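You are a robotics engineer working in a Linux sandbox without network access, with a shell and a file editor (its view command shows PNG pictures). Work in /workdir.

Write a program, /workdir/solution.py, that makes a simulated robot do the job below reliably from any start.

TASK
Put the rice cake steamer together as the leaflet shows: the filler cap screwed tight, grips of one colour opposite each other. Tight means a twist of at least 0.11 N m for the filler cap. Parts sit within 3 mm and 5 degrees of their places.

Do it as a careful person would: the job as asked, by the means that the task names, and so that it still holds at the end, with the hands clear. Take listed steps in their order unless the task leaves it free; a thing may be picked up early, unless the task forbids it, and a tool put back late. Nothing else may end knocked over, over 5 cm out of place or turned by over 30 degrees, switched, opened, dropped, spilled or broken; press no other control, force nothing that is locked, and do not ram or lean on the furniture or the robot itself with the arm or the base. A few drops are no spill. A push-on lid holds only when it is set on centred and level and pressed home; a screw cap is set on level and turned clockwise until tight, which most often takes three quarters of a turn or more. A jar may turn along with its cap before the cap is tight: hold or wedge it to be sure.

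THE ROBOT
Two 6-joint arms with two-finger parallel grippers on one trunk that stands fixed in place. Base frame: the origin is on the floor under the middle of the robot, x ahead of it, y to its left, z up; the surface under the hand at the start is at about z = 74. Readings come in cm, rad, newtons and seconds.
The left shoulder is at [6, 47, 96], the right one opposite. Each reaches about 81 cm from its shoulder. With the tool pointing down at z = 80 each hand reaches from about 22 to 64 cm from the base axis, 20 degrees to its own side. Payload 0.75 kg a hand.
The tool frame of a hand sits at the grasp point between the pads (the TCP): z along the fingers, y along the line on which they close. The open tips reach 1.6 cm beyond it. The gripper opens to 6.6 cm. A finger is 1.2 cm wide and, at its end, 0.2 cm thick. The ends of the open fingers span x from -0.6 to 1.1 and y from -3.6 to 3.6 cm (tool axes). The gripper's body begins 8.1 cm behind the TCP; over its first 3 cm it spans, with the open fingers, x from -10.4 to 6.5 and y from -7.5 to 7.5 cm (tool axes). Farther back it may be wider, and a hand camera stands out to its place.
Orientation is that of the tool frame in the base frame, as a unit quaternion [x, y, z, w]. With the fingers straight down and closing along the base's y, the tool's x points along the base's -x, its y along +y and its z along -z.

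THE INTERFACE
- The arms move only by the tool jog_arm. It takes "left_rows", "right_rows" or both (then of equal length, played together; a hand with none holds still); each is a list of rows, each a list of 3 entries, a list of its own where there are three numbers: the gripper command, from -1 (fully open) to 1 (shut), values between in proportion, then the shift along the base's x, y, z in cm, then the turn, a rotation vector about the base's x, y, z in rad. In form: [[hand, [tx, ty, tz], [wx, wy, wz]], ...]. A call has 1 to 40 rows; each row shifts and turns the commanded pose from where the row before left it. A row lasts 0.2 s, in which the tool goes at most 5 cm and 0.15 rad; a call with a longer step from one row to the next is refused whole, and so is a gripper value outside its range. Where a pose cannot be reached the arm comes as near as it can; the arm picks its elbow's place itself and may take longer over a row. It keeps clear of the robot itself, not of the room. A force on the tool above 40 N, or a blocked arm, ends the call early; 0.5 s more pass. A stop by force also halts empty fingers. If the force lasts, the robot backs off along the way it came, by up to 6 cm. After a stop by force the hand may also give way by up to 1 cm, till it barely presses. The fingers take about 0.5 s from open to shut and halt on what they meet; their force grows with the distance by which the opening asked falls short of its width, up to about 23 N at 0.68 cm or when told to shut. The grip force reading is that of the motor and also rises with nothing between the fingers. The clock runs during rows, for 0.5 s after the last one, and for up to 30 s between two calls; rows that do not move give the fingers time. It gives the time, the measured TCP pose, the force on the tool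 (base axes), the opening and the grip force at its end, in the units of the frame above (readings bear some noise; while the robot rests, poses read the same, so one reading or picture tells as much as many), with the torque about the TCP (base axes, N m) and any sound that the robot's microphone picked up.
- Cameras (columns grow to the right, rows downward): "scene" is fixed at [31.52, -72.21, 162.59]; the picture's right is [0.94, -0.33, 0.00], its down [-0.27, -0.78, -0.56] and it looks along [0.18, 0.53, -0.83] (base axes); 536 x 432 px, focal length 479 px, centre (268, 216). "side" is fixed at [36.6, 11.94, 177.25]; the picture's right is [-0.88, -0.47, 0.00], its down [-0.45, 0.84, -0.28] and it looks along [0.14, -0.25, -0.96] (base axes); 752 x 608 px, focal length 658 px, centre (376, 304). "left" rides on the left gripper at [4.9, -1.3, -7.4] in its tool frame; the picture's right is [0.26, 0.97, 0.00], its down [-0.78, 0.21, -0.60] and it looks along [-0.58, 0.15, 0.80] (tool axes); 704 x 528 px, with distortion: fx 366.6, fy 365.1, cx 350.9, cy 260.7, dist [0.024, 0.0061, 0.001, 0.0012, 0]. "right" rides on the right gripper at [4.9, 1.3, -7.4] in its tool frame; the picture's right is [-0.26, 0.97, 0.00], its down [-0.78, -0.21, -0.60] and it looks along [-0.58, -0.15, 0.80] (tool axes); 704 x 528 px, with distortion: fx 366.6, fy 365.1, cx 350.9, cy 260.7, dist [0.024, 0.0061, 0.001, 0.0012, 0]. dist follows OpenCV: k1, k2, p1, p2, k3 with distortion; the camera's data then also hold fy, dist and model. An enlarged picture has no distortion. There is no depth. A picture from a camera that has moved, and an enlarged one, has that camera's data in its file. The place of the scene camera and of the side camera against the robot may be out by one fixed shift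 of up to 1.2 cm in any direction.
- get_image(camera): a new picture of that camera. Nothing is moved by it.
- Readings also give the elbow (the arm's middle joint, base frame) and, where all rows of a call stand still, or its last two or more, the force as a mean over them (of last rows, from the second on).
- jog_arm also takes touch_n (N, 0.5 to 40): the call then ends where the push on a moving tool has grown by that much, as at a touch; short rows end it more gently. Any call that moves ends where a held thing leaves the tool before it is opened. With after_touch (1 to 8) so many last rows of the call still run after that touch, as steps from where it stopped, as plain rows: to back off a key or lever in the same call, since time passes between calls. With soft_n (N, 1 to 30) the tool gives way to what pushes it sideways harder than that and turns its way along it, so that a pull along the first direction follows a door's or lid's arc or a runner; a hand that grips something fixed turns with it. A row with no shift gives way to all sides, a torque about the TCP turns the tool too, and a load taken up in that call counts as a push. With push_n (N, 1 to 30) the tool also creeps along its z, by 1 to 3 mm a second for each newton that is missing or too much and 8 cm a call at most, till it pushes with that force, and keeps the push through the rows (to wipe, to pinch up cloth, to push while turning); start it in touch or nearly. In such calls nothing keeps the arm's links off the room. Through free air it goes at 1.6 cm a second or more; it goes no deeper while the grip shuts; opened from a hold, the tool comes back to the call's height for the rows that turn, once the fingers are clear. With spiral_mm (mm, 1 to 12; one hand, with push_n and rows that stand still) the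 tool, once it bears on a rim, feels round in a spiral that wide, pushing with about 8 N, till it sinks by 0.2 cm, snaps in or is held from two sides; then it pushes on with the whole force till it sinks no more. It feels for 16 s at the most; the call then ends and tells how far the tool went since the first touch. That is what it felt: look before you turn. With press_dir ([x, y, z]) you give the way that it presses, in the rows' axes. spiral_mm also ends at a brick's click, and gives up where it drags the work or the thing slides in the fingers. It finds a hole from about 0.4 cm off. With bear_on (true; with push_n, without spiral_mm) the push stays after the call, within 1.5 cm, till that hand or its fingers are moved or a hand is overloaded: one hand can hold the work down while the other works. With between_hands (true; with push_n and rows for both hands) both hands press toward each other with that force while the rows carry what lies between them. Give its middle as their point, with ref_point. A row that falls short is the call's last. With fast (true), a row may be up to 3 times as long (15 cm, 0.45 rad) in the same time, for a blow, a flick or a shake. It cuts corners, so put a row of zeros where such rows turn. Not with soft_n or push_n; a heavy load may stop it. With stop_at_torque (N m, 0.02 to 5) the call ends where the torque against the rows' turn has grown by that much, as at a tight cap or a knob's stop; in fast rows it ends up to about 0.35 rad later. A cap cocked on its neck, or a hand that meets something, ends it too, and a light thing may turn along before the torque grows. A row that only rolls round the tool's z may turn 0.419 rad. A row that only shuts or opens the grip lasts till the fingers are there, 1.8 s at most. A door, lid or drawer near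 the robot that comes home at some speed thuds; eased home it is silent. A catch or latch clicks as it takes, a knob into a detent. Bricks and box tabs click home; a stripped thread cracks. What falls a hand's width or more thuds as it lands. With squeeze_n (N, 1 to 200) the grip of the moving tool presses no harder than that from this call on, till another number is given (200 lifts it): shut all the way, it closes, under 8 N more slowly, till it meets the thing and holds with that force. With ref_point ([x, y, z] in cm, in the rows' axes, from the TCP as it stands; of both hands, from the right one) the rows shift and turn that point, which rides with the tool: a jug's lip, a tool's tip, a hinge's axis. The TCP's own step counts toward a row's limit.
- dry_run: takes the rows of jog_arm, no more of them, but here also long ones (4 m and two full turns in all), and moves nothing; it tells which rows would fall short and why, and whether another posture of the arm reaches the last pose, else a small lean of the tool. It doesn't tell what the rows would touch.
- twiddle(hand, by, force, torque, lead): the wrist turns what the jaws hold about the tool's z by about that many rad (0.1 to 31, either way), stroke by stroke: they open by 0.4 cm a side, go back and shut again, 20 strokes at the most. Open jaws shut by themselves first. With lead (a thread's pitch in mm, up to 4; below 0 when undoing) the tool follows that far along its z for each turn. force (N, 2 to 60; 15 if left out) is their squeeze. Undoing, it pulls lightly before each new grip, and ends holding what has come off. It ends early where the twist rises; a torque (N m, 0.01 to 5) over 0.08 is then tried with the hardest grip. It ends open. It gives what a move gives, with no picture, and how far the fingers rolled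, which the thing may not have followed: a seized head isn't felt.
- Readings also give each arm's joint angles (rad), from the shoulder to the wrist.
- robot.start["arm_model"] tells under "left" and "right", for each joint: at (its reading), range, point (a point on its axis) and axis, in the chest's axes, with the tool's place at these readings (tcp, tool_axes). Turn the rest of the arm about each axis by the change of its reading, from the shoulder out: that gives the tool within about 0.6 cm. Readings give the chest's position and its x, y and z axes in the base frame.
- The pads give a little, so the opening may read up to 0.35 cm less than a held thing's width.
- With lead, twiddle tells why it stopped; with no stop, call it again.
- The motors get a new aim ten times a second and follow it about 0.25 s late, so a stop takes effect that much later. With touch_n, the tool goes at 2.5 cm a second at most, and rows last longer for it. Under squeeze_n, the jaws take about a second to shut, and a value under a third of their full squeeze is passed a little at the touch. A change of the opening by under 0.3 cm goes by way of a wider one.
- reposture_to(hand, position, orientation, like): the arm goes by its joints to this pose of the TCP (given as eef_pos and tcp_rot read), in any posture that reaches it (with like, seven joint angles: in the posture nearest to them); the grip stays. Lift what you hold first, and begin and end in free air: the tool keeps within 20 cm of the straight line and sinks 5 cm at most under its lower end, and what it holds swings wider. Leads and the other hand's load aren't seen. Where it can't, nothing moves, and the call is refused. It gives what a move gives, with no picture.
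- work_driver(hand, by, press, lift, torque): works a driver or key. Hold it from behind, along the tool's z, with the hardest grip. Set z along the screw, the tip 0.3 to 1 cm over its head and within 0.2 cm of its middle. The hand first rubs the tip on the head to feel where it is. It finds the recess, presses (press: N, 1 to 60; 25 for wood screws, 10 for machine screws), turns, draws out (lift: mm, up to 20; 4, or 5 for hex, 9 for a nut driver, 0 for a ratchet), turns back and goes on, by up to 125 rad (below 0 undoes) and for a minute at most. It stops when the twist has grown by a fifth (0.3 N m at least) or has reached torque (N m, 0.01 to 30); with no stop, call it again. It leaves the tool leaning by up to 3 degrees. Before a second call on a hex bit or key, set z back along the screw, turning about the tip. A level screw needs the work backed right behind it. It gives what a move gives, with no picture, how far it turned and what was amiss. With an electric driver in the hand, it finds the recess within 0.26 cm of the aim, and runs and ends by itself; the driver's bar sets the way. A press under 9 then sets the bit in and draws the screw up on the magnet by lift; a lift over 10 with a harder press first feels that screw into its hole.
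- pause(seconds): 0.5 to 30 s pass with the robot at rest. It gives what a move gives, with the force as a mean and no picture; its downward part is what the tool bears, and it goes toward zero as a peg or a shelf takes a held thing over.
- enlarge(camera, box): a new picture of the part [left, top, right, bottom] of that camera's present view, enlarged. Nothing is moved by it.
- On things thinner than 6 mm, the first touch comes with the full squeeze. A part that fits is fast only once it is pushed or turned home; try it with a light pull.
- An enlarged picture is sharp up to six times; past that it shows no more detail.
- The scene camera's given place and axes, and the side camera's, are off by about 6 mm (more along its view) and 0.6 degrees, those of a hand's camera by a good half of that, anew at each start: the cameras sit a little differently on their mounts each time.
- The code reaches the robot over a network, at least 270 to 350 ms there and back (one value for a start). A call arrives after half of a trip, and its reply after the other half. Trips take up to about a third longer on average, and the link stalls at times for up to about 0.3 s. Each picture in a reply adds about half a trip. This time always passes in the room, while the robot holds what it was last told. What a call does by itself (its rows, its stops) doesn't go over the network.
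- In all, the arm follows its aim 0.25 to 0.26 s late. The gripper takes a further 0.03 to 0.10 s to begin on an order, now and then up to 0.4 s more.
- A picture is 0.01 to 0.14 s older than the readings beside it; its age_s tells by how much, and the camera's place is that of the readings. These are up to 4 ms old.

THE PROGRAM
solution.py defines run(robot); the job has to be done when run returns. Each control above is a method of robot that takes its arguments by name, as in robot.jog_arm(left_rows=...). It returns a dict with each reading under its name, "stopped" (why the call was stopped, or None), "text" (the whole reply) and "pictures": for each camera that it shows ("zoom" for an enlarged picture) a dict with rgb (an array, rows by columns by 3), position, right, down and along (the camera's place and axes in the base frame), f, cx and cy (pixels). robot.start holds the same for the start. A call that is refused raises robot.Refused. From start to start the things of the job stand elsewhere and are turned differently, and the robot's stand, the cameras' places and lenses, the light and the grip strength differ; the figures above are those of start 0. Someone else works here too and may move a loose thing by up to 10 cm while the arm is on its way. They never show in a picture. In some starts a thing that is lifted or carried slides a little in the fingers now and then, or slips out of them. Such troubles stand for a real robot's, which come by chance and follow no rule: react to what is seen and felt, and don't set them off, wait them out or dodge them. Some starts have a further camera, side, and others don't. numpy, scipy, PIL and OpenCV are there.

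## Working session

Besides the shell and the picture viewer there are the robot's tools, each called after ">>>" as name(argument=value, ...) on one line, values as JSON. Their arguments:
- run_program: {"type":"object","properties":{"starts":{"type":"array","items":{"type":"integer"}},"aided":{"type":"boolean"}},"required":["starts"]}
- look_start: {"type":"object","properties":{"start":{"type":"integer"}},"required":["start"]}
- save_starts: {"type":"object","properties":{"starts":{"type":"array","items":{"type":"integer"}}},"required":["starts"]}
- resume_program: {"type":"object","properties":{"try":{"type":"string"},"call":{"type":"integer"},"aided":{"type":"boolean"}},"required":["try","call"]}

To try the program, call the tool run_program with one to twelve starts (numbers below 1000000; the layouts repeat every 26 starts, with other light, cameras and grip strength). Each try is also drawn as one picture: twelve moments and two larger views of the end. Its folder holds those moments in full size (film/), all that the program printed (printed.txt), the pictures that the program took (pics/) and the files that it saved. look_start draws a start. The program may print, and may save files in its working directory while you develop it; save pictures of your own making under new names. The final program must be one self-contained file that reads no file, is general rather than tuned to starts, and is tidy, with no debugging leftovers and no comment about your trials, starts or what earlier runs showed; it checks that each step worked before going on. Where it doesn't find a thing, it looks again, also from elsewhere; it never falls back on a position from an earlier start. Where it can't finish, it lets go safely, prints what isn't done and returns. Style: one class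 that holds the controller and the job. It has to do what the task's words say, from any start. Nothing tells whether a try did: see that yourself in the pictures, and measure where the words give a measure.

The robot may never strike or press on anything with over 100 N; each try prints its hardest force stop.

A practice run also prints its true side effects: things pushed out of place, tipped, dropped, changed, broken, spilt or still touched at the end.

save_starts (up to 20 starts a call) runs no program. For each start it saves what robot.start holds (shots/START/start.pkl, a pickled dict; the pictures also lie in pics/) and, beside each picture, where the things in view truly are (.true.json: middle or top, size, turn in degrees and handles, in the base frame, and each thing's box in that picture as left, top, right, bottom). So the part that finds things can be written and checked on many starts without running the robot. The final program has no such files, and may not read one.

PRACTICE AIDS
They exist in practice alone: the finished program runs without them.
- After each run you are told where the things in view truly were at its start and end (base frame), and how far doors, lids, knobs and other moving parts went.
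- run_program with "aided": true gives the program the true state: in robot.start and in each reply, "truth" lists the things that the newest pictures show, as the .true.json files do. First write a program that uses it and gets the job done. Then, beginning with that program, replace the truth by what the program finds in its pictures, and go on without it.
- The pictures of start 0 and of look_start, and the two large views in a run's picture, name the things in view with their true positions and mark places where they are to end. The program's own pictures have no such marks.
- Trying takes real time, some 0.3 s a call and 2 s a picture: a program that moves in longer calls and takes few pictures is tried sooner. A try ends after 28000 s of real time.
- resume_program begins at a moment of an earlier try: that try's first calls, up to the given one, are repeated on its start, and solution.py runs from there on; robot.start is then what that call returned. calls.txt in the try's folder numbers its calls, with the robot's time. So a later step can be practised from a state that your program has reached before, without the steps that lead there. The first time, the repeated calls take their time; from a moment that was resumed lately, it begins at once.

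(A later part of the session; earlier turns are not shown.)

>>> run_program(starts=[200,201,202,203,204,205,206,207,208,209,210,211], aided=true)

```text
start 200: the program ran to its end; ended at 1934 s after 875 calls; force stops 0; side effects: none; picture: runs/020_start200/film.png
truly, at the start (base frame, cm): steamer pot middle [59.9, 19.8, 78.2], turned -92.0 degrees; splash guard middle [68.8, -15.7, 75.3], turned -114.0 degrees; steamer lid middle [55.4, 41.3, 76.9], turned -179.0 degrees; rubber seal middle [34.3, 23.3, 74.6], turned -54.0 degrees; bamboo tube middle [41.5, -2.9, 81.2], turned -82.0 degrees; woven grip middle [70.2, 38.8, 76.7], turned 87.0 degrees; rubber seal middle [45.2, 20.8, 74.6], turned -64.0 degrees; bamboo tube middle [42.4, -8.8, 81.2], turned -82.0 degrees; woven grip middle [37.1, 56.1, 76.7], turned -57.0 degrees; rubber seal middle [37.8, 14.8, 74.6], turned 11.0 degrees; bamboo tube middle [43.3, -14.8, 81.2], turned -82.0 degrees; woven grip middle [49.3, 57.6, 76.7], turned -88.0 degrees; rubber seal middle [42.0, 4.6, 74.6], turned -86.0 degrees; bamboo tube middle [44.1, -20.7, 81.2], turned -82.0 degrees; woven grip middle [34.8, 67.1, 76.7], turned 0.0 degrees; filler cap middle [33.5, -18.7, 74.9], turned 133.0 degrees
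truly, at the end (base frame, cm): steamer pot middle [56.5, -39.0, 78.2], turned -91.0 degrees; splash guard middle [56.4, -38.9, 79.9], turned -146.0 degrees; steamer lid middle [56.5, -39.0, 84.4], turned 133.0 degrees; rubber seal middle [56.3, -44.8, 83.5], turned 151.0 degrees; bamboo tube middle [50.7, -38.8, 90.1], turned -120.0 degrees; woven grip middle [62.4, -39.2, 86.8], turned -24.0 degrees; rubber seal middle [50.8, -38.9, 83.5], turned -159.0 degrees; bamboo tube middle [56.4, -44.9, 90.1], turned -129.0 degrees; woven grip middle [56.5, -33.2, 86.8], turned 170.0 degrees; rubber seal middle [56.7, -33.3, 83.5], turned -23.0 degrees; bamboo tube middle [56.6, -33.2, 90.1], turned -108.0 degrees; woven grip middle [50.6, -38.8, 86.8], turned 150.0 degrees; rubber seal middle [62.3, -39.2, 83.5], turned -63.0 degrees; bamboo tube middle [62.3, -39.2, 90.1], turned -109.0 degrees; woven grip middle [56.4, -44.9, 86.8], turned 168.0 degrees; filler cap middle [56.5, -39.0, 84.5], turned -159.0 degrees
Setback: the seal is not where it was
The steamer is put together.

start 201: the program ran to its end; ended at 1636 s after 804 calls; force stops 0; side effects: none; picture: runs/020_start201/film.png
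truly, at the start (base frame, cm): steamer pot middle [65.5, -14.8, 78.2], turned -17.0 degrees; splash guard middle [61.2, -42.9, 75.3], turned -93.0 degrees; steamer lid middle [66.0, 11.4, 76.9], turned -73.0 degrees; rubber seal middle [43.0, 9.2, 74.6], turned 60.0 degrees; bamboo tube middle [43.9, -34.7, 81.2], turned -90.0 degrees; woven grip middle [42.1, -7.1, 76.7], turned -15.0 degrees; rubber seal middle [49.4, -6.0, 74.6], turned 164.0 degrees; bamboo tube middle [43.8, -40.7, 81.2], turned -90.0 degrees; woven grip middle [60.5, 34.1, 76.7], turned -46.0 degrees; rubber seal middle [46.6, 2.3, 74.6], turned 165.0 degrees; bamboo tube middle [43.8, -46.7, 81.2], turned -90.0 degrees; woven grip middle [47.2, 16.0, 76.7], turned 27.0 degrees; rubber seal middle [42.3, -16.4, 74.6], turned 49.0 degrees; bamboo tube middle [43.8, -52.7, 81.2], turned -90.0 degrees; woven grip middle [42.0, 22.3, 76.7], turned 89.0 degrees; filler cap middle [47.9, -23.6, 74.9], turned 30.0 degrees
truly, at the end (base frame, cm): steamer pot middle [60.1, -41.7, 78.2], turned -19.0 degrees; splash guard middle [60.1, -41.8, 79.9], turned -75.0 degrees; steamer lid middle [60.2, -41.7, 84.4], turned -170.0 degrees; rubber seal middle [55.5, -38.4, 83.5], turned -8.0 degrees; bamboo tube middle [56.8, -46.5, 90.1], turned -105.0 degrees; woven grip middle [64.9, -45.1, 86.8], turned -25.0 degrees; rubber seal middle [56.8, -46.4, 83.5], turned 180.0 degrees; bamboo tube middle [64.9, -45.1, 90.1], turned -82.0 degrees; woven grip middle [56.8, -46.5, 86.8], turned -178.0 degrees; rubber seal middle [63.5, -37.0, 83.5], turned 135.0 degrees; bamboo tube middle [63.6, -37.0, 90.1], turned -80.0 degrees; woven grip middle [55.4, -38.3, 86.8], turned -58.0 degrees; rubber seal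 middle [64.9, -45.1, 83.5], turned 9.0 degrees; bamboo tube middle [55.4, -38.3, 90.1], turned -61.0 degrees; woven grip middle [63.6, -37.1, 86.8], turned -11.0 degrees; filler cap middle [60.2, -41.7, 84.5], turned 120.0 degrees
Setback: the fingers missed the lid
The steamer is put together.

start 202: the program ran to its end; ended at 1657 s after 798 calls; force stops 2, the hardest at 40 N; side effects: none; picture: runs/020_start202/film.png
truly, at the start (base frame, cm): steamer pot middle [62.0, -14.6, 78.2], turned -178.0 degrees; splash guard middle [59.3, -49.5, 75.3], turned -178.0 degrees; steamer lid middle [70.2, 16.0, 76.9], turned -176.0 degrees; rubber seal middle [39.5, 11.9, 74.6], turned -20.0 degrees; bamboo tube middle [37.4, -40.9, 81.2], turned -86.0 degrees; woven grip middle [43.6, 26.7, 76.7], turned 51.0 degrees; rubber seal middle [46.9, -13.6, 74.6], turned 66.0 degrees; bamboo tube middle [37.8, -46.9, 81.2], turned -86.0 degrees; woven grip middle [47.5, 0.9, 76.7], turned 153.0 degrees; rubber seal middle [48.4, -29.3, 74.6], turned 175.0 degrees; bamboo tube middle [38.2, -52.9, 81.2], turned -86.0 degrees; woven grip middle [39.8, 19.2, 76.7], turned 162.0 degrees; rubber seal middle [46.1, -22.0, 74.6], turned -101.0 degrees; bamboo tube middle [38.7, -58.9, 81.2], turned -86.0 degrees; woven grip middle [48.5, 36.5, 76.7], turned 154.0 degrees; filler cap middle [66.1, -33.0, 74.9], turned -116.0 degrees
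truly, at the end (base frame, cm): steamer pot middle [53.4, -33.6, 78.2], turned -180.0 degrees; splash guard middle [53.5, -33.6, 79.9], turned -159.0 degrees; steamer lid middle [53.4, -33.8, 84.4], turned 90.0 degrees; rubber seal middle [49.3, -37.8, 83.5], turned -66.0 degrees; bamboo tube middle [57.5, -29.6, 90.1], turned -83.0 degrees; woven grip middle [49.2, -29.8, 86.8], turned 6.0 degrees; rubber seal middle [49.3, -29.7, 83.5], turned -6.0 degrees; bamboo tube middle [57.5, -37.9, 90.1], turned -33.0 degrees; woven grip middle [57.4, -29.5, 86.8], turned 64.0 degrees; rubber seal middle [57.5, -29.6, 83.5], turned 174.0 degrees; bamboo tube middle [49.2, -29.7, 90.1], turned -40.0 degrees; woven grip middle [57.4, -37.9, 86.8], turned 127.0 degrees; rubber seal middle [57.5, -37.8, 83.5], turned -158.0 degrees; bamboo tube middle [49.3, -37.9, 90.1], turned -54.0 degrees; woven grip middle [49.4, -37.9, 86.8], turned 72.0 degrees; filler cap middle [53.4, -33.8, 84.5], turned 22.0 degrees
Setback: the right arm was stopped: stopped in row 1 (right hand): the force on the tool passed its limit at 40 N (the readings are from after the stop); the commanded pose is now the measured one
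Setback: the seal is not where it was
Setback: the left arm was stopped: stopped in row 4 (left hand): the force on the tool passed its limit at 40 N (the readings are from after the stop); the commanded pose is now the measured one
Setback: the seal is not where it was
The steamer is put together.

start 203: the program ran to its end; ended at 1906 s after 892 calls; force stops 0; side effects: none; picture: runs/020_start203/film.png
truly, at the start (base frame, cm): steamer pot middle [59.9, 5.6, 78.2], turned -89.0 degrees; splash guard middle [68.9, -20.3, 75.3], turned -8.0 degrees; steamer lid middle [65.2, 40.4, 76.9], turned -105.0 degrees; rubber seal middle [54.7, 22.2, 74.6], turned -109.0 degrees; bamboo tube middle [49.9, -14.6, 81.2], turned -99.0 degrees; woven grip middle [75.2, 22.4, 76.7], turned -117.0 degrees; rubber seal middle [39.3, -21.8, 74.6], turned -18.0 degrees; bamboo tube middle [48.9, -20.5, 81.2], turned -99.0 degrees; woven grip middle [39.2, 54.2, 76.7], turned 35.0 degrees; rubber seal middle [45.1, 29.5, 74.6], turned 49.0 degrees; bamboo tube middle [48.0, -26.4, 81.2], turned -99.0 degrees; woven grip middle [46.0, 47.0, 76.7], turned 27.0 degrees; rubber seal middle [45.6, 4.5, 74.6], turned 158.0 degrees; bamboo tube middle [47.1, -32.4, 81.2], turned -99.0 degrees; woven grip middle [45.9, 37.0, 76.7], turned -92.0 degrees; filler cap middle [46.4, -4.1, 74.9], turned 80.0 degrees
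truly, at the end (base frame, cm): steamer pot middle [46.5, -52.1, 78.2], turned -88.0 degrees; splash guard middle [46.6, -52.1, 79.9], turned -36.0 degrees; steamer lid middle [46.5, -52.2, 84.4], turned 144.0 degrees; rubber seal middle [45.6, -46.5, 83.5], turned 100.0 degrees; bamboo tube middle [40.7, -53.1, 90.1], turned -146.0 degrees; woven grip middle [52.1, -51.4, 86.8], turned 168.0 degrees; rubber seal middle [52.3, -51.3, 83.5], turned -82.0 degrees; bamboo tube middle [45.6, -46.4, 90.1], turned -133.0 degrees; woven grip middle [45.5, -46.4, 86.8], turned -75.0 degrees; rubber seal middle [40.8, -53.1, 83.5], turned -82.0 degrees; bamboo tube middle [47.4, -58.0, 90.1], turned -151.0 degrees; woven grip middle [40.7, -53.0, 86.8], turned -86.0 degrees; rubber seal middle [47.4, -57.9, 83.5], turned 48.0 degrees; bamboo tube middle [52.2, -51.4, 90.1], turned -132.0 degrees; woven grip middle [47.3, -58.0, 86.8], turned 179.0 degrees; filler cap middle [46.5, -52.2, 84.5], turned 166.0 degrees
The steamer is put together.

start 204: the program ran to its end; ended at 1776 s after 848 calls; force stops 0; side effects: none; picture: runs/020_start204/film.png
truly, at the start (base frame, cm): steamer pot middle [64.3, -15.5, 78.2], turned -90.0 degrees; splash guard middle [66.8, -37.6, 75.3], turned -175.0 degrees; steamer lid middle [66.3, 7.9, 76.9], turned 75.0 degrees; rubber seal middle [38.6, 11.7, 74.6], turned -101.0 degrees; bamboo tube middle [45.6, -36.3, 81.2], turned -100.0 degrees; woven grip middle [49.1, 10.8, 76.7], turned -134.0 degrees; rubber seal middle [40.1, -19.3, 74.6], turned 103.0 degrees; bamboo tube middle [44.5, -42.2, 81.2], turned -100.0 degrees; woven grip middle [42.7, 27.7, 76.7], turned 103.0 degrees; rubber seal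 middle [45.7, -9.5, 74.6], turned -74.0 degrees; bamboo tube middle [43.5, -48.1, 81.2], turned -100.0 degrees; woven grip middle [46.8, 20.6, 76.7], turned 170.0 degrees; rubber seal middle [38.7, 0.4, 74.6], turned 155.0 degrees; bamboo tube middle [42.5, -54.0, 81.2], turned -100.0 degrees; woven grip middle [46.8, 3.0, 76.7], turned -89.0 degrees; filler cap middle [50.3, -21.1, 74.9], turned 88.0 degrees
truly, at the end (base frame, cm): steamer pot middle [60.0, -42.8, 78.2], turned -89.0 degrees; splash guard middle [60.0, -42.8, 79.9], turned -155.0 degrees; steamer lid middle [60.0, -42.7, 84.4], turned -1.0 degrees; rubber seal middle [55.9, -46.7, 83.5], turned -150.0 degrees; bamboo tube middle [64.1, -46.9, 90.1], turned -108.0 degrees; woven grip middle [64.2, -38.6, 86.8], turned 131.0 degrees; rubber seal middle [64.1, -46.9, 83.5], turned 42.0 degrees; bamboo tube middle [64.2, -38.6, 90.1], turned -130.0 degrees; woven grip middle [56.0, -38.5, 86.8], turned 65.0 degrees; rubber seal middle [64.2, -38.7, 83.5], turned -121.0 degrees; bamboo tube middle [55.9, -38.5, 90.1], turned -128.0 degrees; woven grip middle [55.7, -46.7, 86.8], turned 120.0 degrees; rubber seal middle [56.0, -38.5, 83.5], turned 76.0 degrees; bamboo tube middle [55.8, -46.7, 90.1], turned -90.0 degrees; woven grip middle [64.1, -46.9, 86.8], turned -74.0 degrees; filler cap middle [60.0, -42.7, 84.5], turned -156.0 degrees
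Setback: the grip is not where it was
The steamer is put together.

start 205: the program ran to its end; ended at 1735 s after 812 calls; force stops 0; side effects: none; picture: runs/020_start205/film.png
truly, at the start (base frame, cm): steamer pot middle [68.5, -18.4, 78.2], turned 172.0 degrees; splash guard middle [70.0, -45.1, 75.3], turned -180.0 degrees; steamer lid middle [67.8, 14.0, 76.9], turned -86.0 degrees; rubber seal middle [49.2, 6.8, 74.6], turned 57.0 degrees; bamboo tube middle [49.0, -35.1, 81.2], turned -87.0 degrees; woven grip middle [46.3, 20.5, 76.7], turned -15.0 degrees; rubber seal middle [44.7, -15.3, 74.6], turned 135.0 degrees; bamboo tube middle [49.4, -41.1, 81.2], turned -87.0 degrees; woven grip middle [53.6, 39.6, 76.7], turned 153.0 degrees; rubber seal middle [47.8, -5.0, 74.6], turned -81.0 degrees; bamboo tube middle [49.8, -47.1, 81.2], turned -87.0 degrees; woven grip middle [54.4, 29.0, 76.7], turned -15.0 degrees; rubber seal middle [52.7, -14.7, 74.6], turned 79.0 degrees; bamboo tube middle [50.1, -53.1, 81.2], turned -87.0 degrees; woven grip middle [77.7, 35.8, 76.7], turned -134.0 degrees; filler cap middle [51.3, -25.3, 74.9], turned -92.0 degrees
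truly, at the end (base frame, cm): steamer pot middle [49.2, -67.0, 78.2], turned 160.0 degrees; splash guard middle [49.1, -67.0, 79.9], turned -142.0 degrees; steamer lid middle [49.3, -67.0, 84.4], turned 171.0 degrees; rubber seal middle [44.6, -70.4, 83.5], turned -15.0 degrees; bamboo tube middle [45.9, -62.3, 90.1], turned -121.0 degrees; woven grip middle [52.7, -71.7, 86.8], turned -53.0 degrees; rubber seal middle [54.0, -63.6, 83.5], turned 114.0 degrees; bamboo tube middle [44.6, -70.4, 90.1], turned -148.0 degrees; woven grip middle [53.9, -63.5, 86.8], turned 21.0 degrees; rubber seal middle [52.7, -71.7, 83.5], turned -158.0 degrees; bamboo tube middle [54.0, -63.5, 90.1], turned -139.0 degrees; woven grip middle [46.0, -62.3, 86.8], turned -119.0 degrees; rubber seal middle [45.9, -62.3, 83.5], turned -1.0 degrees; bamboo tube middle [52.7, -71.7, 90.1], turned -72.0 degrees; woven grip middle [44.5, -70.4, 86.8], turned 78.0 degrees; filler cap middle [49.3, -67.0, 84.5], turned -20.0 degrees
Setback: the guard is not where it was
The steamer is put together.

start 206: the program ran to its end; ended at 1788 s after 868 calls; force stops 0; side effects: none; picture: runs/020_start206/film.png
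truly, at the start (base frame, cm): steamer pot middle [56.4, -2.6, 78.2], turned -77.0 degrees; splash guard middle [57.0, -27.8, 75.3], turned -6.0 degrees; steamer lid middle [62.1, 39.1, 76.9], turned -116.0 degrees; rubber seal middle [33.4, 42.3, 74.6], turned 86.0 degrees; bamboo tube middle [35.8, -24.6, 81.2], turned -99.0 degrees; woven grip middle [40.0, 16.2, 76.7], turned -56.0 degrees; rubber seal middle [38.1, 22.3, 74.6], turned 93.0 degrees; bamboo tube middle [34.9, -30.6, 81.2], turned -99.0 degrees; woven grip middle [41.1, 52.5, 76.7], turned -145.0 degrees; rubber seal middle [39.1, -13.5, 74.6], turned -32.0 degrees; bamboo tube middle [33.9, -36.5, 81.2], turned -99.0 degrees; woven grip middle [49.2, 17.5, 76.7], turned -152.0 degrees; rubber seal middle [36.8, 8.2, 74.6], turned -86.0 degrees; bamboo tube middle [33.0, -42.4, 81.2], turned -99.0 degrees; woven grip middle [61.1, 13.8, 76.7], turned 134.0 degrees; filler cap middle [30.0, -9.8, 74.9], turned 58.0 degrees
truly, at the end (base frame, cm): steamer pot middle [51.1, -32.2, 78.2], turned -76.0 degrees; splash guard middle [51.1, -32.2, 79.9], turned 16.0 degrees; steamer lid middle [51.1, -32.2, 84.4], turned 147.0 degrees; rubber seal middle [45.5, -33.4, 83.5], turned -6.0 degrees; bamboo tube middle [50.0, -26.5, 90.1], turned -110.0 degrees; woven grip middle [56.9, -30.9, 86.8], turned -117.0 degrees; rubber seal middle [52.4, -37.8, 83.5], turned -43.0 degrees; bamboo tube middle [56.8, -30.9, 90.1], turned -117.0 degrees; woven grip middle [52.4, -37.9, 86.8], turned 90.0 degrees; rubber seal middle [56.8, -31.0, 83.5], turned -61.0 degrees; bamboo tube middle [52.4, -37.8, 90.1], turned -122.0 degrees; woven grip middle [45.4, -33.3, 86.8], turned 153.0 degrees; rubber seal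 middle [49.9, -26.5, 83.5], turned -63.0 degrees; bamboo tube middle [45.4, -33.3, 90.1], turned -86.0 degrees; woven grip middle [50.0, -26.5, 86.8], turned 60.0 degrees; filler cap middle [51.1, -32.2, 84.5], turned 118.0 degrees
The steamer is put together.

start 207: the program ran to its end; ended at 1753 s after 827 calls; force stops 0; side effects: none; picture: runs/020_start207/film.png
truly, at the start (base frame, cm): steamer pot middle [60.5, -15.9, 78.2], turned -73.0 degrees; splash guard middle [63.0, -44.9, 75.3], turned 93.0 degrees; steamer lid middle [61.3, 16.0, 76.9], turned -89.0 degrees; rubber seal middle [42.8, 13.6, 74.6], turned -86.0 degrees; bamboo tube middle [45.3, -36.2, 81.2], turned -82.0 degrees; woven grip middle [42.2, -14.9, 76.7], turned -53.0 degrees; rubber seal middle [38.5, -7.1, 74.6], turned -84.0 degrees; bamboo tube middle [46.2, -42.2, 81.2], turned -82.0 degrees; woven grip middle [46.7, 23.9, 76.7], turned 177.0 degrees; rubber seal middle [35.1, -23.0, 74.6], turned -163.0 degrees; bamboo tube middle [47.0, -48.1, 81.2], turned -82.0 degrees; woven grip middle [36.8, 21.6, 76.7], turned 114.0 degrees; rubber seal middle [42.6, 1.6, 74.6], turned 108.0 degrees; bamboo tube middle [47.8, -54.0, 81.2], turned -82.0 degrees; woven grip middle [64.4, 31.5, 76.7], turned -103.0 degrees; filler cap middle [44.2, -24.4, 74.9], turned 169.0 degrees
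truly, at the end (base frame, cm): steamer pot middle [46.9, -70.8, 78.2], turned -84.0 degrees; splash guard middle [46.8, -70.8, 79.9], turned 84.0 degrees; steamer lid middle [46.9, -70.7, 84.4], turned 136.0 degrees; rubber seal middle [41.1, -70.8, 83.5], turned -173.0 degrees; bamboo tube middle [41.1, -70.8, 90.1], turned -134.0 degrees; woven grip middle [47.0, -76.4, 86.8], turned -94.0 degrees; rubber seal middle [47.0, -76.5, 83.5], turned 154.0 degrees; bamboo tube middle [46.7, -65.0, 90.1], turned -112.0 degrees; woven grip middle [52.7, -70.5, 86.8], turned 4.0 degrees; rubber seal middle [52.7, -70.6, 83.5], turned 133.0 degrees; bamboo tube middle [47.0, -76.5, 90.1], turned -81.0 degrees; woven grip middle [46.6, -64.9, 86.8], turned 37.0 degrees; rubber seal middle [46.8, -64.9, 83.5], turned -15.0 degrees; bamboo tube middle [52.7, -70.5, 90.1], turned -112.0 degrees; woven grip middle [41.1, -70.8, 86.8], turned 141.0 degrees; filler cap middle [46.9, -70.7, 84.5], turned -117.0 degrees
Setback: the grip is not where it was
The steamer is put together.

start 208: the program ran to its end; ended at 1221 s after 534 calls; force stops 0; side effects: none; picture: runs/020_start208/film.png
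truly, at the start (base frame, cm): steamer pot middle [65.7, -18.4, 78.2], turned 173.0 degrees; splash guard middle [75.0, -48.0, 75.3], turned 144.0 degrees; steamer lid middle [67.1, 6.5, 76.9], turned 4.0 degrees; rubber seal middle [41.0, -22.0, 74.6], turned -89.0 degrees; bamboo tube middle [44.5, -37.6, 81.2], turned -80.0 degrees; woven grip middle [44.6, -28.4, 76.7], turned -86.0 degrees; rubber seal middle [44.0, 9.9, 74.6], turned -147.0 degrees; bamboo tube middle [45.5, -43.5, 81.2], turned -80.0 degrees; woven grip middle [50.4, -1.0, 76.7], turned -93.0 degrees; rubber seal middle [43.5, -1.0, 74.6], turned 78.0 degrees; bamboo tube middle [46.5, -49.4, 81.2], turned -80.0 degrees; woven grip middle [55.2, 22.4, 76.7], turned 52.0 degrees; rubber seal middle [50.8, -24.0, 74.6], turned 10.0 degrees; bamboo tube middle [47.5, -55.3, 81.2], turned -80.0 degrees; woven grip middle [42.2, 21.7, 76.7], turned -77.0 degrees; filler cap middle [43.6, -13.8, 74.9], turned 135.0 degrees
truly, at the end (base frame, cm): steamer pot middle [46.8, -71.6, 78.2], turned 172.0 degrees; splash guard middle [46.8, -71.7, 79.9], turned 162.0 degrees; steamer lid middle [46.9, -71.7, 84.4], turned -96.0 degrees; rubber seal middle [50.5, -76.2, 83.5], turned -119.0 degrees; bamboo tube middle [44.5, -37.6, 81.2], turned -80.0 degrees; woven grip middle [44.6, -28.4, 76.7], turned -86.0 degrees; rubber seal middle [44.0, 9.9, 74.6], turned -147.0 degrees; bamboo tube middle [45.5, -43.5, 81.2], turned -80.0 degrees; woven grip middle [57.5, -31.7, 76.7], turned -123.0 degrees; rubber seal middle [42.4, -75.3, 83.5], turned 40.0 degrees; bamboo tube middle [46.5, -49.4, 81.2], turned -80.0 degrees; woven grip middle [55.2, 22.4, 76.7], turned 52.0 degrees; rubber seal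 middle [51.5, -68.1, 83.5], turned 0.0 degrees; bamboo tube middle [47.5, -55.3, 81.2], turned -80.0 degrees; woven grip middle [42.2, 21.7, 76.7], turned -77.0 degrees; filler cap middle [46.9, -71.7, 84.5], turned -171.0 degrees
Setback: the seal is not where it was
Setback: the seal is not where it was
Setback: the seal is not where it was
Setback: the seal is not where it was
Setback: the seal is not where it was
Setback: the seal is not where it was
Setback: the seal is not where it was
Setback: the seal is not where it was
Setback: the seal is not where it was
Not done: seal, tube, tube, tube, tube, grip, grip, grip, grip

start 209: the program ran to its end; ended at 1628 s after 810 calls; force stops 0; side effects: none; picture: runs/020_start209/film.png
truly, at the start (base frame, cm): steamer pot middle [59.8, -20.3, 78.2], turned 86.0 degrees; splash guard middle [65.3, -52.3, 75.3], turned -170.0 degrees; steamer lid middle [65.8, 7.8, 76.9], turned -102.0 degrees; rubber seal middle [46.5, 1.6, 74.6], turned -143.0 degrees; bamboo tube middle [44.9, -37.5, 81.2], turned -92.0 degrees; woven grip middle [48.4, -5.6, 76.7], turned -150.0 degrees; rubber seal middle [48.9, 12.7, 74.6], turned -169.0 degrees; bamboo tube middle [44.7, -43.5, 81.2], turned -92.0 degrees; woven grip middle [61.4, 32.0, 76.7], turned 86.0 degrees; rubber seal middle [43.9, -16.4, 74.6], turned 146.0 degrees; bamboo tube middle [44.4, -49.5, 81.2], turned -92.0 degrees; woven grip middle [48.0, 35.1, 76.7], turned 115.0 degrees; rubber seal middle [40.6, -6.1, 74.6], turned 130.0 degrees; bamboo tube middle [44.2, -55.4, 81.2], turned -92.0 degrees; woven grip middle [43.2, 11.8, 76.7], turned -90.0 degrees; filler cap middle [44.2, -27.4, 74.9], turned 95.0 degrees
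truly, at the end (base frame, cm): steamer pot middle [60.7, -45.1, 78.2], turned 82.0 degrees; splash guard middle [60.8, -45.1, 79.9], turned -143.0 degrees; steamer lid middle [60.8, -45.1, 84.4], turned 169.0 degrees; rubber seal middle [57.6, -40.3, 83.5], turned 137.0 degrees; bamboo tube middle [57.7, -40.3, 90.1], turned -96.0 degrees; woven grip middle [65.6, -42.0, 86.8], turned 172.0 degrees; rubber seal middle [56.0, -48.3, 83.5], turned 98.0 degrees; bamboo tube middle [65.6, -41.9, 90.1], turned -98.0 degrees; woven grip middle [57.7, -40.4, 86.8], turned -36.0 degrees; rubber seal middle [64.0, -49.9, 83.5], turned 70.0 degrees; bamboo tube middle [64.0, -50.0, 90.1], turned -85.0 degrees; woven grip middle [56.0, -48.4, 86.8], turned 21.0 degrees; rubber seal middle [65.6, -41.9, 83.5], turned 84.0 degrees; bamboo tube middle [56.0, -48.4, 90.1], turned -78.0 degrees; woven grip middle [64.0, -50.0, 86.8], turned -136.0 degrees; filler cap middle [60.8, -45.1, 84.5], turned -154.0 degrees
The steamer is put together.

start 210: the program ran to its end; ended at 1610 s after 734 calls; force stops 0; side effects: none; picture: runs/020_start210/film.png
truly, at the start (base frame, cm): steamer pot middle [59.1, -7.9, 78.2], turned -106.0 degrees; splash guard middle [71.3, -43.0, 75.3], turned -82.0 degrees; steamer lid middle [58.1, 16.8, 76.9], turned 85.0 degrees; rubber seal middle [42.7, -10.2, 74.6], turned -65.0 degrees; bamboo tube middle [42.6, -37.7, 81.2], turned -81.0 degrees; woven grip middle [35.5, 8.4, 76.7], turned -65.0 degrees; rubber seal middle [37.2, 17.9, 74.6], turned 43.0 degrees; bamboo tube middle [43.6, -43.7, 81.2], turned -81.0 degrees; woven grip middle [52.6, 47.2, 76.7], turned 110.0 degrees; rubber seal middle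 [37.0, -18.1, 74.6], turned -145.0 degrees; bamboo tube middle [44.5, -49.6, 81.2], turned -81.0 degrees; woven grip middle [46.6, 34.2, 76.7], turned -126.0 degrees; rubber seal middle [58.2, -27.8, 74.6], turned 1.0 degrees; bamboo tube middle [45.4, -55.5, 81.2], turned -81.0 degrees; woven grip middle [38.3, -0.1, 76.7], turned 154.0 degrees; filler cap middle [32.8, -34.4, 74.9], turned -14.0 degrees
truly, at the end (base frame, cm): steamer pot middle [56.1, -28.7, 78.2], turned -109.0 degrees; splash guard middle [56.1, -28.7, 79.9], turned -68.0 degrees; steamer lid middle [56.2, -28.7, 84.4], turned 30.0 degrees; rubber seal middle [54.7, -34.2, 83.5], turned -49.0 degrees; bamboo tube middle [61.8, -30.2, 90.1], turned -83.0 degrees; woven grip middle [57.7, -23.0, 86.8], turned -140.0 degrees; rubber seal middle [50.6, -27.1, 83.5], turned -59.0 degrees; bamboo tube middle [57.7, -23.0, 90.1], turned -57.0 degrees; woven grip middle [50.6, -27.2, 86.8], turned -40.0 degrees; rubber seal middle [61.7, -30.2, 83.5], turned -174.0 degrees; bamboo tube middle [54.7, -34.3, 90.1], turned -32.0 degrees; woven grip middle [54.7, -34.4, 86.8], turned -162.0 degrees; rubber seal middle [57.7, -23.1, 83.5], turned 32.0 degrees; bamboo tube middle [50.6, -27.1, 90.1], turned -47.0 degrees; woven grip middle [61.8, -30.2, 86.8], turned 109.0 degrees; filler cap middle [56.2, -28.7, 84.5], turned 99.0 degrees
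The steamer is put together.

start 211: the program ran to its end; ended at 1707 s after 808 calls; force stops 0; side effects: none; picture: runs/020_start211/film.png
truly, at the start (base frame, cm): steamer pot middle [58.1, -0.9, 78.2], turned 116.0 degrees; splash guard middle [54.9, -33.3, 75.3], turned 5.0 degrees; steamer lid middle [65.4, 39.4, 76.9], turned 76.0 degrees; rubber seal middle [34.3, -17.8, 74.6], turned 74.0 degrees; bamboo tube middle [38.9, -28.5, 81.2], turned -95.0 degrees; woven grip middle [34.9, 3.9, 76.7], turned 154.0 degrees; rubber seal middle [65.7, -19.2, 74.6], turned 79.0 degrees; bamboo tube middle [38.4, -34.5, 81.2], turned -95.0 degrees; woven grip middle [37.8, 11.9, 76.7], turned -122.0 degrees; rubber seal middle [47.1, -18.4, 74.6], turned 175.0 degrees; bamboo tube middle [37.8, -40.5, 81.2], turned -95.0 degrees; woven grip middle [48.7, 47.4, 76.7], turned -26.0 degrees; rubber seal middle [44.7, 27.4, 74.6], turned 112.0 degrees; bamboo tube middle [37.3, -46.4, 81.2], turned -95.0 degrees; woven grip middle [45.5, 20.8, 76.7], turned 41.0 degrees; filler cap middle [39.8, -3.2, 74.9], turned -36.0 degrees
truly, at the end (base frame, cm): steamer pot middle [55.2, -37.2, 78.2], turned 108.0 degrees; splash guard middle [55.1, -37.1, 79.9], turned 24.0 degrees; steamer lid middle [55.2, -37.1, 84.4], turned -7.0 degrees; rubber seal middle [59.8, -33.5, 83.5], turned 39.0 degrees; bamboo tube middle [51.6, -32.5, 90.1], turned -117.0 degrees; woven grip middle [59.7, -33.5, 86.8], turned 131.0 degrees; rubber seal middle [51.7, -32.6, 83.5], turned 35.0 degrees; bamboo tube middle [59.8, -33.5, 90.1], turned -124.0 degrees; woven grip middle [58.7, -41.8, 86.8], turned -114.0 degrees; rubber seal middle [58.8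, -41.7, 83.5], turned 116.0 degrees; bamboo tube middle [58.8, -41.7, 90.1], turned -88.0 degrees; woven grip middle [50.6, -40.8, 86.8], turned -116.0 degrees; rubber seal middle [50.6, -40.7, 83.5], turned 31.0 degrees; bamboo tube middle [50.6, -40.7, 90.1], turned -89.0 degrees; woven grip middle [51.5, -32.6, 86.8], turned 2.0 degrees; filler cap middle [55.2, -37.1, 84.5], turned 100.0 degrees
Setback: the guard has left the fingers
Setback: the seal is not where it was
The steamer is put together.
```

```bash
cd /workdir; grep -n -A40 "SETBACK" runs/020_start208/log.txt | head -70 | cut -c1-220
```

```text
193:939 SETBACK RuntimeError('the seal is not where it was') []
194-943 -- call 420
195-943 SEARCH seal (43.66 9.66 74.00)
196-958   #114 see recognise seal (43.74 9.67 74.00) chg (-0.00 -0.01 0.00) err (-0.26 -0.23 0.00) lean 0.0/0.0 sh 0.77 n 51 sc 0.59 seen 1.00
197-958   #115 see recognise seal (43.82 7.79 74.00) chg (0.00 -0.00 0.00) err (-0.18 -2.11 0.00) lean 0.0/0.0 sh 0.36 n 24 sc 0.28 seen 1.00
198-958   #115 see recognise seal (46.00 8.00 74.00) chg (-0.00 -0.04 0.00) err (2.00 -1.90 0.00) lean 0.0/0.0 sh 0.19 n 10 sc 0.30 seen 0.87
199-958   #115 see recognise seal (36.54 5.80 74.00) chg (0.01 0.27 0.00) err (-7.46 -4.10 0.00) lean 0.0/0.0 sh 0.10 n 7 sc 0.20 seen 1.00
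200-958   #115 see recognise seal (59.14 22.91 74.00) chg (-0.30 -0.15 0.00) err (15.14 13.01 0.00) lean 0.0/0.0 sh 0.00 n 0 sc 0.18 seen 0.37
201-958   #115 see recognise seal (45.19 20.96 74.00) chg (0.15 -0.30 0.00) err (1.19 11.06 0.00) lean 0.0/0.0 sh 0.00 n 0 sc 0.06 seen 0.47
202-958   #114 see recognise seal (43.02 10.19 74.80) chg (0.03 -0.08 0.11) err (-0.72 0.15 0.72) lean 30.4/0.0 sh 0.44 n 25 sc 0.61 seen 1.00
203-958   #114 see recognise seal (43.70 10.04 74.59) chg (0.01 -0.04 -0.04) err (-0.46 -0.04 0.54) lean 23.6/0.0 sh 0.72 n 47 sc 0.65 seen 1.00
204-958   #114 see recognise seal (43.58 10.05 74.80) chg (0.17 -0.37 -0.21) err (-0.54 0.01 0.77) lean 17.8/0.0 sh 0.74 n 49 sc 0.63 seen 1.00
205-958   #115 see recognise seal (57.95 22.52 74.94) chg (0.00 0.00 0.00) err (14.24 12.56 0.86) lean 29.8/0.0 sh 0.00 n 0 sc 0.63 seen 0.38
206-958   #116 see recognise seal (57.80 22.07 74.94) chg (-0.15 0.15 0.00) err (14.09 12.11 0.86) lean 29.8/0.0 sh 0.00 n 0 sc 0.50 seen 0.54
207-958   #115 see recognise seal (57.86 22.57 74.94) chg (-0.15 0.30 0.00) err (14.09 12.86 0.86) lean 29.8/0.0 sh 0.00 n 0 sc 0.74 seen 0.31
208-958   #114 see recognise seal (36.65 22.78 74.64) chg (0.02 0.30 -0.03) err (-7.57 12.81 0.59) lean 23.0/0.0 sh 0.12 n 8 sc 0.29 seen 1.00
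209-958   #114 see recognise seal (43.78 7.56 74.22) chg (-0.01 -0.01 -0.04) err (-0.15 -2.03 0.13) lean 32.3/0.0 sh 0.35 n 23 sc 0.26 seen 1.00
210-958   #114 see recognise seal (36.59 22.86 74.75) chg (-0.01 0.36 -0.02) err (-7.71 13.06 0.65) lean 32.5/0.0 sh 0.11 n 7 sc 0.31 seen 1.00
211-958   #114 see recognise seal (36.59 22.75 74.63) chg (-0.01 0.02 -0.04) err (-7.75 12.80 0.52) lean 34.3/0.0 sh 0.12 n 8 sc 0.32 seen 1.00
212-958   #115 see recognise seal (45.10 8.31 74.60) chg (0.14 0.19 0.09) err (0.94 -1.57 0.57) lean 16.1/0.0 sh 0.25 n 15 sc 0.26 seen 0.92
213-958   #115 see recognise seal (45.09 8.30 74.71) chg (0.15 0.17 0.09) err (0.92 -1.54 0.69) lean 16.8/0.0 sh 0.23 n 14 sc 0.25 seen 0.92
214-958   found (43.74 9.67 74.00) (array([44. ,  9.9, 74. ]), 0)
215-958 -- call 427
216-958 INSTALL right seal (43.74 9.67 74.00) > (43.46 -67.85 82.83) tilt 28 swing 0 0 effort 10.5
217-970   #117 see confirm seal (43.66 9.66 74.00) chg (-0.08 -0.01 0.00) err (-0.34 -0.24 0.00) lean 0.0/0.0 sh 0.60 n 38 sc 0.62 seen 1.00
218-972   #118 see confirm seal (42.95 9.54 74.00) chg (-0.71 -0.12 0.00) err (-1.05 -0.36 0.00) lean 0.0/0.0 sh 0.26 n 16 sc 0.75 seen 1.00
219:972 SETBACK RuntimeError('the seal is not where it was') []
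220-977 -- call 434
221-977 SEARCH seal (43.66 9.66 74.00)
222-992   #120 see recognise seal (43.76 9.66 74.00) chg (0.01 -0.01 0.00) err (-0.24 -0.24 0.00) lean 0.0/0.0 sh 0.79 n 52 sc 0.57 seen 1.00
223-992   #119 see recognise seal (43.82 7.86 74.00) chg (-0.04 0.01 0.00) err (-0.18 -2.04 0.00) lean 0.0/0.0 sh 0.39 n 26 sc 0.32 seen 1.00
224-992   #121 see recognise seal (43.79 7.90 74.00) chg (-0.05 0.01 0.00) err (-0.21 -2.00 0.00) lean 0.0/0.0 sh 0.44 n 29 sc 0.33 seen 1.00
225-992   #120 see recognise seal (36.54 5.72 74.00) chg (-0.01 0.10 0.00) err (-7.46 -4.18 0.00) lean 0.0/0.0 sh 0.07 n 5 sc 0.18 seen 1.00
226-992   #120 see recognise seal (59.14 22.91 74.00) chg (-0.30 -0.15 0.00) err (15.14 13.01 0.00) lean 0.0/0.0 sh 0.00 n 0 sc 0.14 seen 0.37
227-992   #120 see recognise seal (45.04 21.41 74.00) chg (0.00 0.15 0.00) err (1.04 11.51 0.00) lean 0.0/0.0 sh 0.00 n 0 sc 0.06 seen 0.33
228-992   #119 see recognise seal (42.88 10.67 75.25) chg (0.03 0.20 0.06) err (-0.84 0.57 1.15) lean 34.6/0.0 sh 0.52 n 27 sc 0.59 seen 1.00
229-992   #119 see recognise seal (43.16 10.43 74.73) chg (-0.02 0.10 -0.08) err (-0.67 0.27 0.64) lean 31.8/0.0 sh 0.44 n 24 sc 0.56 seen 1.00
230-992   #119 see recognise seal (43.61 10.00 74.69) chg (0.14 -0.46 -0.11) err (-0.50 -0.02 0.67) lean 15.9/0.0 sh 0.69 n 45 sc 0.57 seen 1.00
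231-992   #120 see recognise seal (57.65 22.37 74.94) chg (-0.30 -0.15 0.00) err (13.94 12.41 0.86) lean 29.8/0.0 sh 0.00 n 0 sc 0.79 seen 0.31
232-992   #121 see recognise seal (57.80 22.07 74.94) chg (-0.15 0.15 0.00) err (14.09 12.11 0.86) lean 29.8/0.0 sh 0.00 n 0 sc 0.54 seen 0.54
233-992   #120 see recognise seal (57.80 22.54 74.94) chg (-0.15 0.15 0.00) err (14.09 12.71 0.86) lean 29.8/0.0 sh 0.00 n 0 sc 0.71 seen 0.31
234-992   #119 see recognise seal (36.13 22.46 74.56) chg (-0.00 -0.09 -0.00) err (-7.71 12.56 0.53) lean 16.2/0.0 sh 0.12 n 8 sc 0.28 seen 1.00
235-992   #119 see recognise seal (43.69 7.62 74.38) chg (-0.09 0.05 0.04) err (-0.25 -1.95 0.28) lean 34.1/0.0 sh 0.33 n 22 sc 0.25 seen 1.00
236-992   #119 see recognise seal (36.65 22.68 74.69) chg (0.02 0.28 -0.05) err (-7.57 12.71 0.64) lean 22.9/0.0 sh 0.13 n 9 sc 0.27 seen 1.00
237-992   #119 see recognise seal (35.91 22.41 74.54) chg (-0.01 0.26 -0.01) err (-7.84 12.57 0.49) lean 25.2/0.0 sh 0.12 n 8 sc 0.28 seen 1.00
238-992   #119 see recognise seal (44.13 7.39 73.78) chg (0.04 -0.04 -0.11) err (-0.06 -2.21 -0.34) lean 35.9/0.0 sh 0.39 n 27 sc 0.28 seen 1.00
239-992   #120 see recognise seal (35.21 25.20 75.38) chg (-0.21 -0.36 -0.02) err (-8.52 15.13 1.29) lean 32.1/0.0 sh 0.16 n 10 sc 0.26 seen 1.00
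240-992   found (43.76 9.66 74.00) (array([44. ,  9.9, 74. ]), 0)
241-992 -- call 441
242-992 INSTALL right seal (43.76 9.66 74.00) > (43.46 -67.85 82.83) tilt 28 swing 0 0 effort 12.0
243-1004   #122 see confirm seal (43.66 9.66 74.00) chg (-0.10 -0.00 0.00) err (-0.34 -0.24 0.00) lean 0.0/0.0 sh 0.63 n 40 sc 0.64 seen 1.00
244-1006   #123 see confirm seal (43.02 9.37 74.00) chg (-0.64 -0.29 0.00) err (-0.98 -0.53 0.00) lean 0.0/0.0 sh 0.33 n 20 sc 0.73 seen 1.00
245:1006 SETBACK RuntimeError('the seal is not where it was') []
246-1010 -- call 448
247-1010 SEARCH seal (43.66 9.66 74.00)
248-1026   #126 see recognise seal (43.75 9.69 74.00) chg (-0.00 -0.00 0.00) err (-0.25 -0.21 0.00) lean 0.0/0.0 sh 0.79 n 52 sc 0.60 seen 1.00
249-1026   #124 see recognise seal (43.76 7.86 74.00) chg (-0.05 -0.00 0.00) err (-0.24 -2.04 0.00) lean 0.0/0.0 sh 0.36 n 24 sc 0.31 seen 1.00
250-1026   #125 see recognise seal (44.67 8.13 74.00) chg (-0.38 0.03 0.00) err (0.67 -1.77 0.00) lean 0.0/0.0 sh 0.15 n 9 sc 0.21 seen 0.96
251-1026   #125 see recognise seal (36.54 5.25 74.00) chg (-0.01 0.30 0.00) err (-7.46 -4.65 0.00) lean 0.0/0.0 sh 0.07 n 5 sc 0.19 seen 1.00
252-1026   #125 see recognise seal (59.14 22.46 74.00) chg (-0.30 0.00 0.00) err (15.14 12.56 0.00) lean 0.0/0.0 sh 0.00 n 0 sc 0.18 seen 0.33
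253-1026   #125 see recognise seal (45.19 20.96 74.00) chg (0.15 -0.30 0.00) err (1.19 11.06 0.00) lean 0.0/0.0 sh 0.00 n 0 sc 0.07 seen 0.47
254-1026   #124 see recognise seal (42.89 10.29 74.81) chg (-0.03 -0.03 -0.03) err (-0.82 0.22 0.71) lean 34.7/0.0 sh 0.38 n 20 sc 0.60 seen 1.00
255-1026   #124 see recognise seal (43.24 10.16 75.09) chg (0.13 -0.12 0.12) err (-0.62 0.11 1.05) lean 20.4/0.0 sh 0.46 n 29 sc 0.55 seen 1.00
256-1026   #124 see recognise seal (43.82 9.98 74.24) chg (0.22 -0.36 0.19) err (-0.34 -0.12 0.19) lean 24.7/0.0 sh 0.66 n 43 sc 0.64 seen 1.00
257-1026   #125 see recognise seal (57.95 22.52 74.94) chg (0.00 0.00 0.00) err (14.24 12.56 0.86) lean 29.8/0.0 sh 0.00 n 0 sc 0.64 seen 0.38
258-1026   #125 see recognise seal (57.86 22.57 74.94) chg (-0.15 0.30 0.00) err (14.09 12.86 0.86) lean 29.8/0.0 sh 0.00 n 0 sc 0.73 seen 0.31
259-1026   #126 see recognise seal (57.80 22.07 74.94) chg (-0.15 0.15 0.00) err (14.09 12.11 0.86) lean 29.8/0.0 sh 0.00 n 0 sc 0.52 seen 0.54
260-1026   #124 see recognise seal (36.26 23.42 74.32) chg (0.01 0.56 0.02) err (-7.61 13.53 0.31) lean 12.1/0.0 sh 0.16 n 11 sc 0.29 seen 1.00
261-1026   #124 see recognise seal (43.62 7.60 74.35) chg (-0.01 -0.03 -0.08) err (-0.28 -1.97 0.24) lean 35.3/0.0 sh 0.32 n 21 sc 0.26 seen 1.00
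262-1026   #124 see recognise seal (36.58 23.52 74.92) chg (0.00 0.33 0.02) err (-7.67 13.68 0.86) lean 25.7/0.0 sh 0.18 n 12 sc 0.28 seen 1.00
```

```bash
cd /workdir && grep -n -B8 -A12 "SETBACK" runs/020_start202/log.txt | cut -c1-240
```

```text
54-324   #51 see confirm seal (48.32 -29.14 74.00) chg (0.01 0.01 0.00) err (-0.08 0.16 0.00) lean 0.0/0.0 sh 0.87 n 58 sc 0.75 seen 1.00
55-326   #52 see confirm seal (48.30 -29.15 74.00) chg (-0.02 -0.00 0.00) err (-0.10 0.15 0.00) lean 0.0/0.0 sh 0.87 n 58 sc 0.85 seen 1.00
56-331   steer True from (-0.03 -0.04 0.95) to (0.06 0.05 -0.03) 3s rot 0.3 F [-2.2, -1.7, 2.4] 
57-335   #53 held pick seal (48.60 -28.98 76.85) chg (-0.07 0.03 0.16) err (-0.19 0.13 0.15) lean 1.1/1.0 sh 0.98 n 50 
58-335   open 3.66
59-338   #54 held put_down seal (38.10 -25.76 76.29) chg (-0.02 -0.00 0.02) err (-0.19 0.15 0.19) lean 1.1/1.0 sh 1.00 n 51 
60-344   steer True from (-0.17 0.08 0.71) to (0.03 -0.06 0.21) 4s rot 0.5 F [-7.9, -6.4, 19.1] true (38.50 -25.80 74.00) tilt 0.0
61-346   jog right STOP stopped in row 1 (right hand): the force on the tool passed its limit at 40 N (the reading roll 0.02 (38.49 -25.69 75.73) F [1.2, 2.2, 4.8] tau -0.07 open 4.29
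62:346 SETBACK RuntimeError('the right arm was stopped: stopped in row 1 (right hand): the force on the tool passed its limit at 40 N (the readings are from after the stop); the commanded pose is now the measured one') []
63-349 -- call 158
64-349 HOP right seal (48.30 -29.15 74.00) > (56.28 -49.57 74.00) tilt 10 swing 0 0 effort 3.8
65-351   #55 see confirm seal (51.30 -30.15 74.00) chg (3.00 -1.00 0.00) err (5.20 -8.15 0.00) lean 0.0/0.0 sh 0.00 n 0 sc 0.14 seen 0.83
66:351 SETBACK RuntimeError('the seal is not where it was') []
67-355 -- call 162
68-355 SEARCH seal (48.30 -29.15 74.00)
69-365   #57 see recognise seal (38.38 -25.62 74.00) chg (-0.00 0.00 0.00) err (-0.12 0.18 0.00) lean 0.0/0.0 sh 1.00 n 67 sc 0.94 seen 1.00
70-365   #56 see recognise seal (38.38 -25.64 74.00) chg (-0.00 -0.01 0.00) err (-0.12 0.16 0.00) lean 0.0/0.0 sh 1.00 n 69 sc 0.90 seen 1.00
71-365   #57 see recognise seal (38.38 -25.62 74.00) chg (-0.00 -0.00 0.00) err (-0.12 0.18 0.00) lean 0.0/0.0 sh 1.00 n 67 sc 0.94 seen 1.00
72-365   #56 see recognise seal (39.57 -28.20 74.00) chg (-0.08 -0.05 0.00) err (1.07 -2.40 0.00) lean 0.0/0.0 sh 0.10 n 7 sc 0.17 seen 1.00
73-365   #56 see recognise seal (38.00 -44.25 75.20) chg (-0.30 -0.30 0.00) err (-0.50 -18.45 1.20) lean 0.0/0.0 sh 0.00 n 0 sc 0.14 seen 0.32
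74-365   #57 see recognise seal (63.65 -13.35 74.00) chg (0.15 0.00 0.00) err (16.75 0.25 0.00) lean 0.0/0.0 sh 0.00 n 0 sc 0.14 seen 0.46
75-365   found (38.38 -25.62 74.00) (array([ 38.5, -25.8,  74. ]), 0)
76-365 -- call 168
77-365 DRAG right (61.44 -26.87 74.00) > (52.18 -33.67 74.00) cost 2.0
78-368   #59 see drag pot (61.46 -26.90 74.00) chg (0.02 -0.03 0.00) err (-0.14 0.10 0.05) lean 0.0/0.0 sh 0.94 n 218 sc 0.86 seen 0.84
--
90-423 -- call 198
91-423 HOP left lid (70.06 16.15 74.00) > (37.38 -2.47 74.00) tilt 44 swing -12 -24 effort 9.1
92-432   #66 see confirm lid (70.04 16.16 74.00) chg (-0.02 0.01 0.00) err (-0.16 0.16 0.00) lean 0.0/0.0 sh 0.80 n 109 sc 0.57 seen 0.49
93-435   #67 see confirm lid (70.05 16.16 74.00) chg (0.01 0.00 0.00) err (-0.15 0.16 0.00) lean 0.0/0.0 sh 0.67 n 102 sc 0.65 seen 0.76
94-441   steer True from (0.13 0.00 1.12) to (0.08 -0.05 0.04) 4s rot 0.9 F [-4.8, 1.9, 2.8] 
95-444   #68 held pick lid (69.67 16.23 75.49) chg (0.08 0.00 0.01) err (-0.10 0.12 0.09) lean 0.7/0.0 sh 0.70 n 38 
96-444   open 2.37
97-447   jog left STOP stopped in row 4 (left hand): the force on the tool passed its limit at 40 N (the readings roll 0.51 (67.92 16.69 78.28) F [-12.2, 4.2, -0.8] tau 0.04 open 2.37
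98:447 SETBACK RuntimeError('the left arm was stopped: stopped in row 4 (left hand): the force on the tool passed its limit at 40 N (the readings are from after the stop); the commanded pose is now the measured one') []
99-455   #69 held put_down lid (37.61 -2.46 77.36) chg (0.04 -0.06 0.04) err (-0.20 0.24 0.14) lean 6.2/6.0 sh 0.64 n 34 
100-466   steer True from (-0.12 0.05 0.60) to (0.08 -0.10 0.16) 9s rot 0.4 F [-3.4, 4.2, 6.8] true (37.60 -2.90 74.00) tilt 0.0
101-472   #70 see put_down lid (37.45 -2.97 74.00) chg (0.07 -0.50 0.00) err (-0.05 0.03 0.00) lean 0.0/0.0 sh 0.66 n 79 sc 0.66 seen 0.47
102-476 -- call 227
103-484   #71 see confirm pot (52.61 -33.66 74.00) chg (-0.04 0.02 0.00) err (-0.09 0.14 0.05) lean 0.0/0.0 sh 0.97 n 160 sc 0.92 seen 0.62
104-484 INSTALL right lid (37.45 -2.97 74.00) > (52.65 -33.67 81.50) tilt 0 swing 0 0 effort 4.4
105-488   #72 see confirm lid (37.43 -2.75 74.00) chg (-0.02 0.22 0.00) err (-0.07 0.25 0.00) lean 0.0/0.0 sh 0.94 n 177 sc 0.95 seen 0.77
106-491   #73 see confirm lid (37.47 -2.77 74.00) chg (0.04 -0.02 0.00) err (-0.03 0.23 0.00) lean 0.0/0.0 sh 0.56 n 80 sc 0.89 seen 0.70
107-498   steer True from (0.02 0.22 1.10) to (-0.05 -0.08 0.06) 4s rot 0.5 F [0.5, 0.3, 1.5] 
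108-501   #74 held pick lid (37.41 -2.94 76.25) chg (-0.05 0.01 0.12) err (-0.16 0.17 0.15) lean 0.5/0.0 sh 0.81 n 60 
109-501   open 2.37
110-508   #75 held enter lid (52.53 -33.76 85.33) chg (0.01 0.00 0.01) err (-0.07 0.15 0.13) lean 0.2/0.0 sh 0.77 n 57 
--
160-748   ENTER seal True
161-754   steer True from (-0.10 -0.03 0.48) to (0.02 0.02 0.31) 3s rot 0.5 F [-4.6, -2.7, 10.0] true (57.70 -29.60 83.00) tilt 2.0
162-764   #97 see inspect lid (53.31 -33.34 81.50) chg (-0.05 -0.01 0.00) err (-0.09 0.06 0.00) lean 0.0/0.0 sh 0.92 n 163 sc 0.91 seen 0.89
163-764   #97 seated inspect seal (57.70 -29.45 82.93) chg (0.05 0.04 0.10) err (-0.10 0.15 0.03) lean 0.0/0.0 sh 1.00 n 33 
164-764 -- call 351
165-764 INSTALL right seal (45.96 -21.75 74.00) > (57.16 -37.68 82.83) tilt 10 swing -60 -24 effort 7.8
166-767   #98 see confirm seal (45.98 -21.78 74.00) chg (0.01 -0.02 0.00) err (-0.12 0.22 0.00) lean 0.0/0.0 sh 0.93 n 62 sc 0.85 seen 1.00
167-770   #99 see confirm seal (45.38 -21.48 74.00) chg (-0.60 0.30 0.00) err (4.18 -5.88 0.00) lean 0.0/0.0 sh 0.00 n 0 sc 0.19 seen 1.00
168:770 SETBACK RuntimeError('the seal is not where it was') []
169-774 -- call 357
170-774 SEARCH seal (45.98 -21.78 74.00)
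171-786   #102 see recognise seal (41.05 -15.42 74.00) chg (-0.00 -0.00 0.00) err (-0.15 0.18 0.00) lean 0.0/0.0 sh 1.00 n 66 sc 0.83 seen 1.00
172-786   #102 see recognise seal (43.68 -14.69 74.00) chg (-0.06 0.09 0.00) err (2.48 0.91 0.00) lean 0.0/0.0 sh 0.12 n 8 sc 0.30 seen 1.00
173-786   #102 see recognise seal (39.06 -17.35 74.00) chg (0.10 -0.12 0.00) err (-2.14 -1.75 0.00) lean 0.0/0.0 sh 0.12 n 8 sc 0.21 seen 1.00
174-786   #102 see recognise seal (55.98 -36.05 82.86) chg (0.39 -0.07 0.03) err (-1.82 -6.45 -0.04) lean 0.0/0.0 sh 0.20 n 9 sc 0.24 seen 0.72
175-786   #102 see recognise seal (54.04 -29.36 82.79) chg (-0.14 -0.26 0.01) err (-3.76 0.24 -0.11) lean 0.0/0.0 sh 0.17 n 9 sc 0.36 seen 0.49
176-786   #100 see recognise seal (51.68 -27.28 82.83) chg (0.30 -0.30 0.00) err (-6.12 2.32 -0.07) lean 0.0/0.0 sh 0.00 n 0 sc 0.14 seen 0.86
177-786   found (41.05 -15.42 74.00) (array([ 41.2, -15.6,  74. ]), 0)
178-786 -- call 363
179-786 INSTALL right seal (41.05 -15.42 74.00) > (57.16 -37.68 82.83) tilt 0 swing 0 -36 effort 6.9
180-790   #103 see confirm seal (41.05 -15.42 74.00) chg (0.00 -0.01 0.00) err (-0.15 0.18 0.00) lean 0.0/0.0 sh 0.87 n 60 sc 0.72 seen 1.00
```

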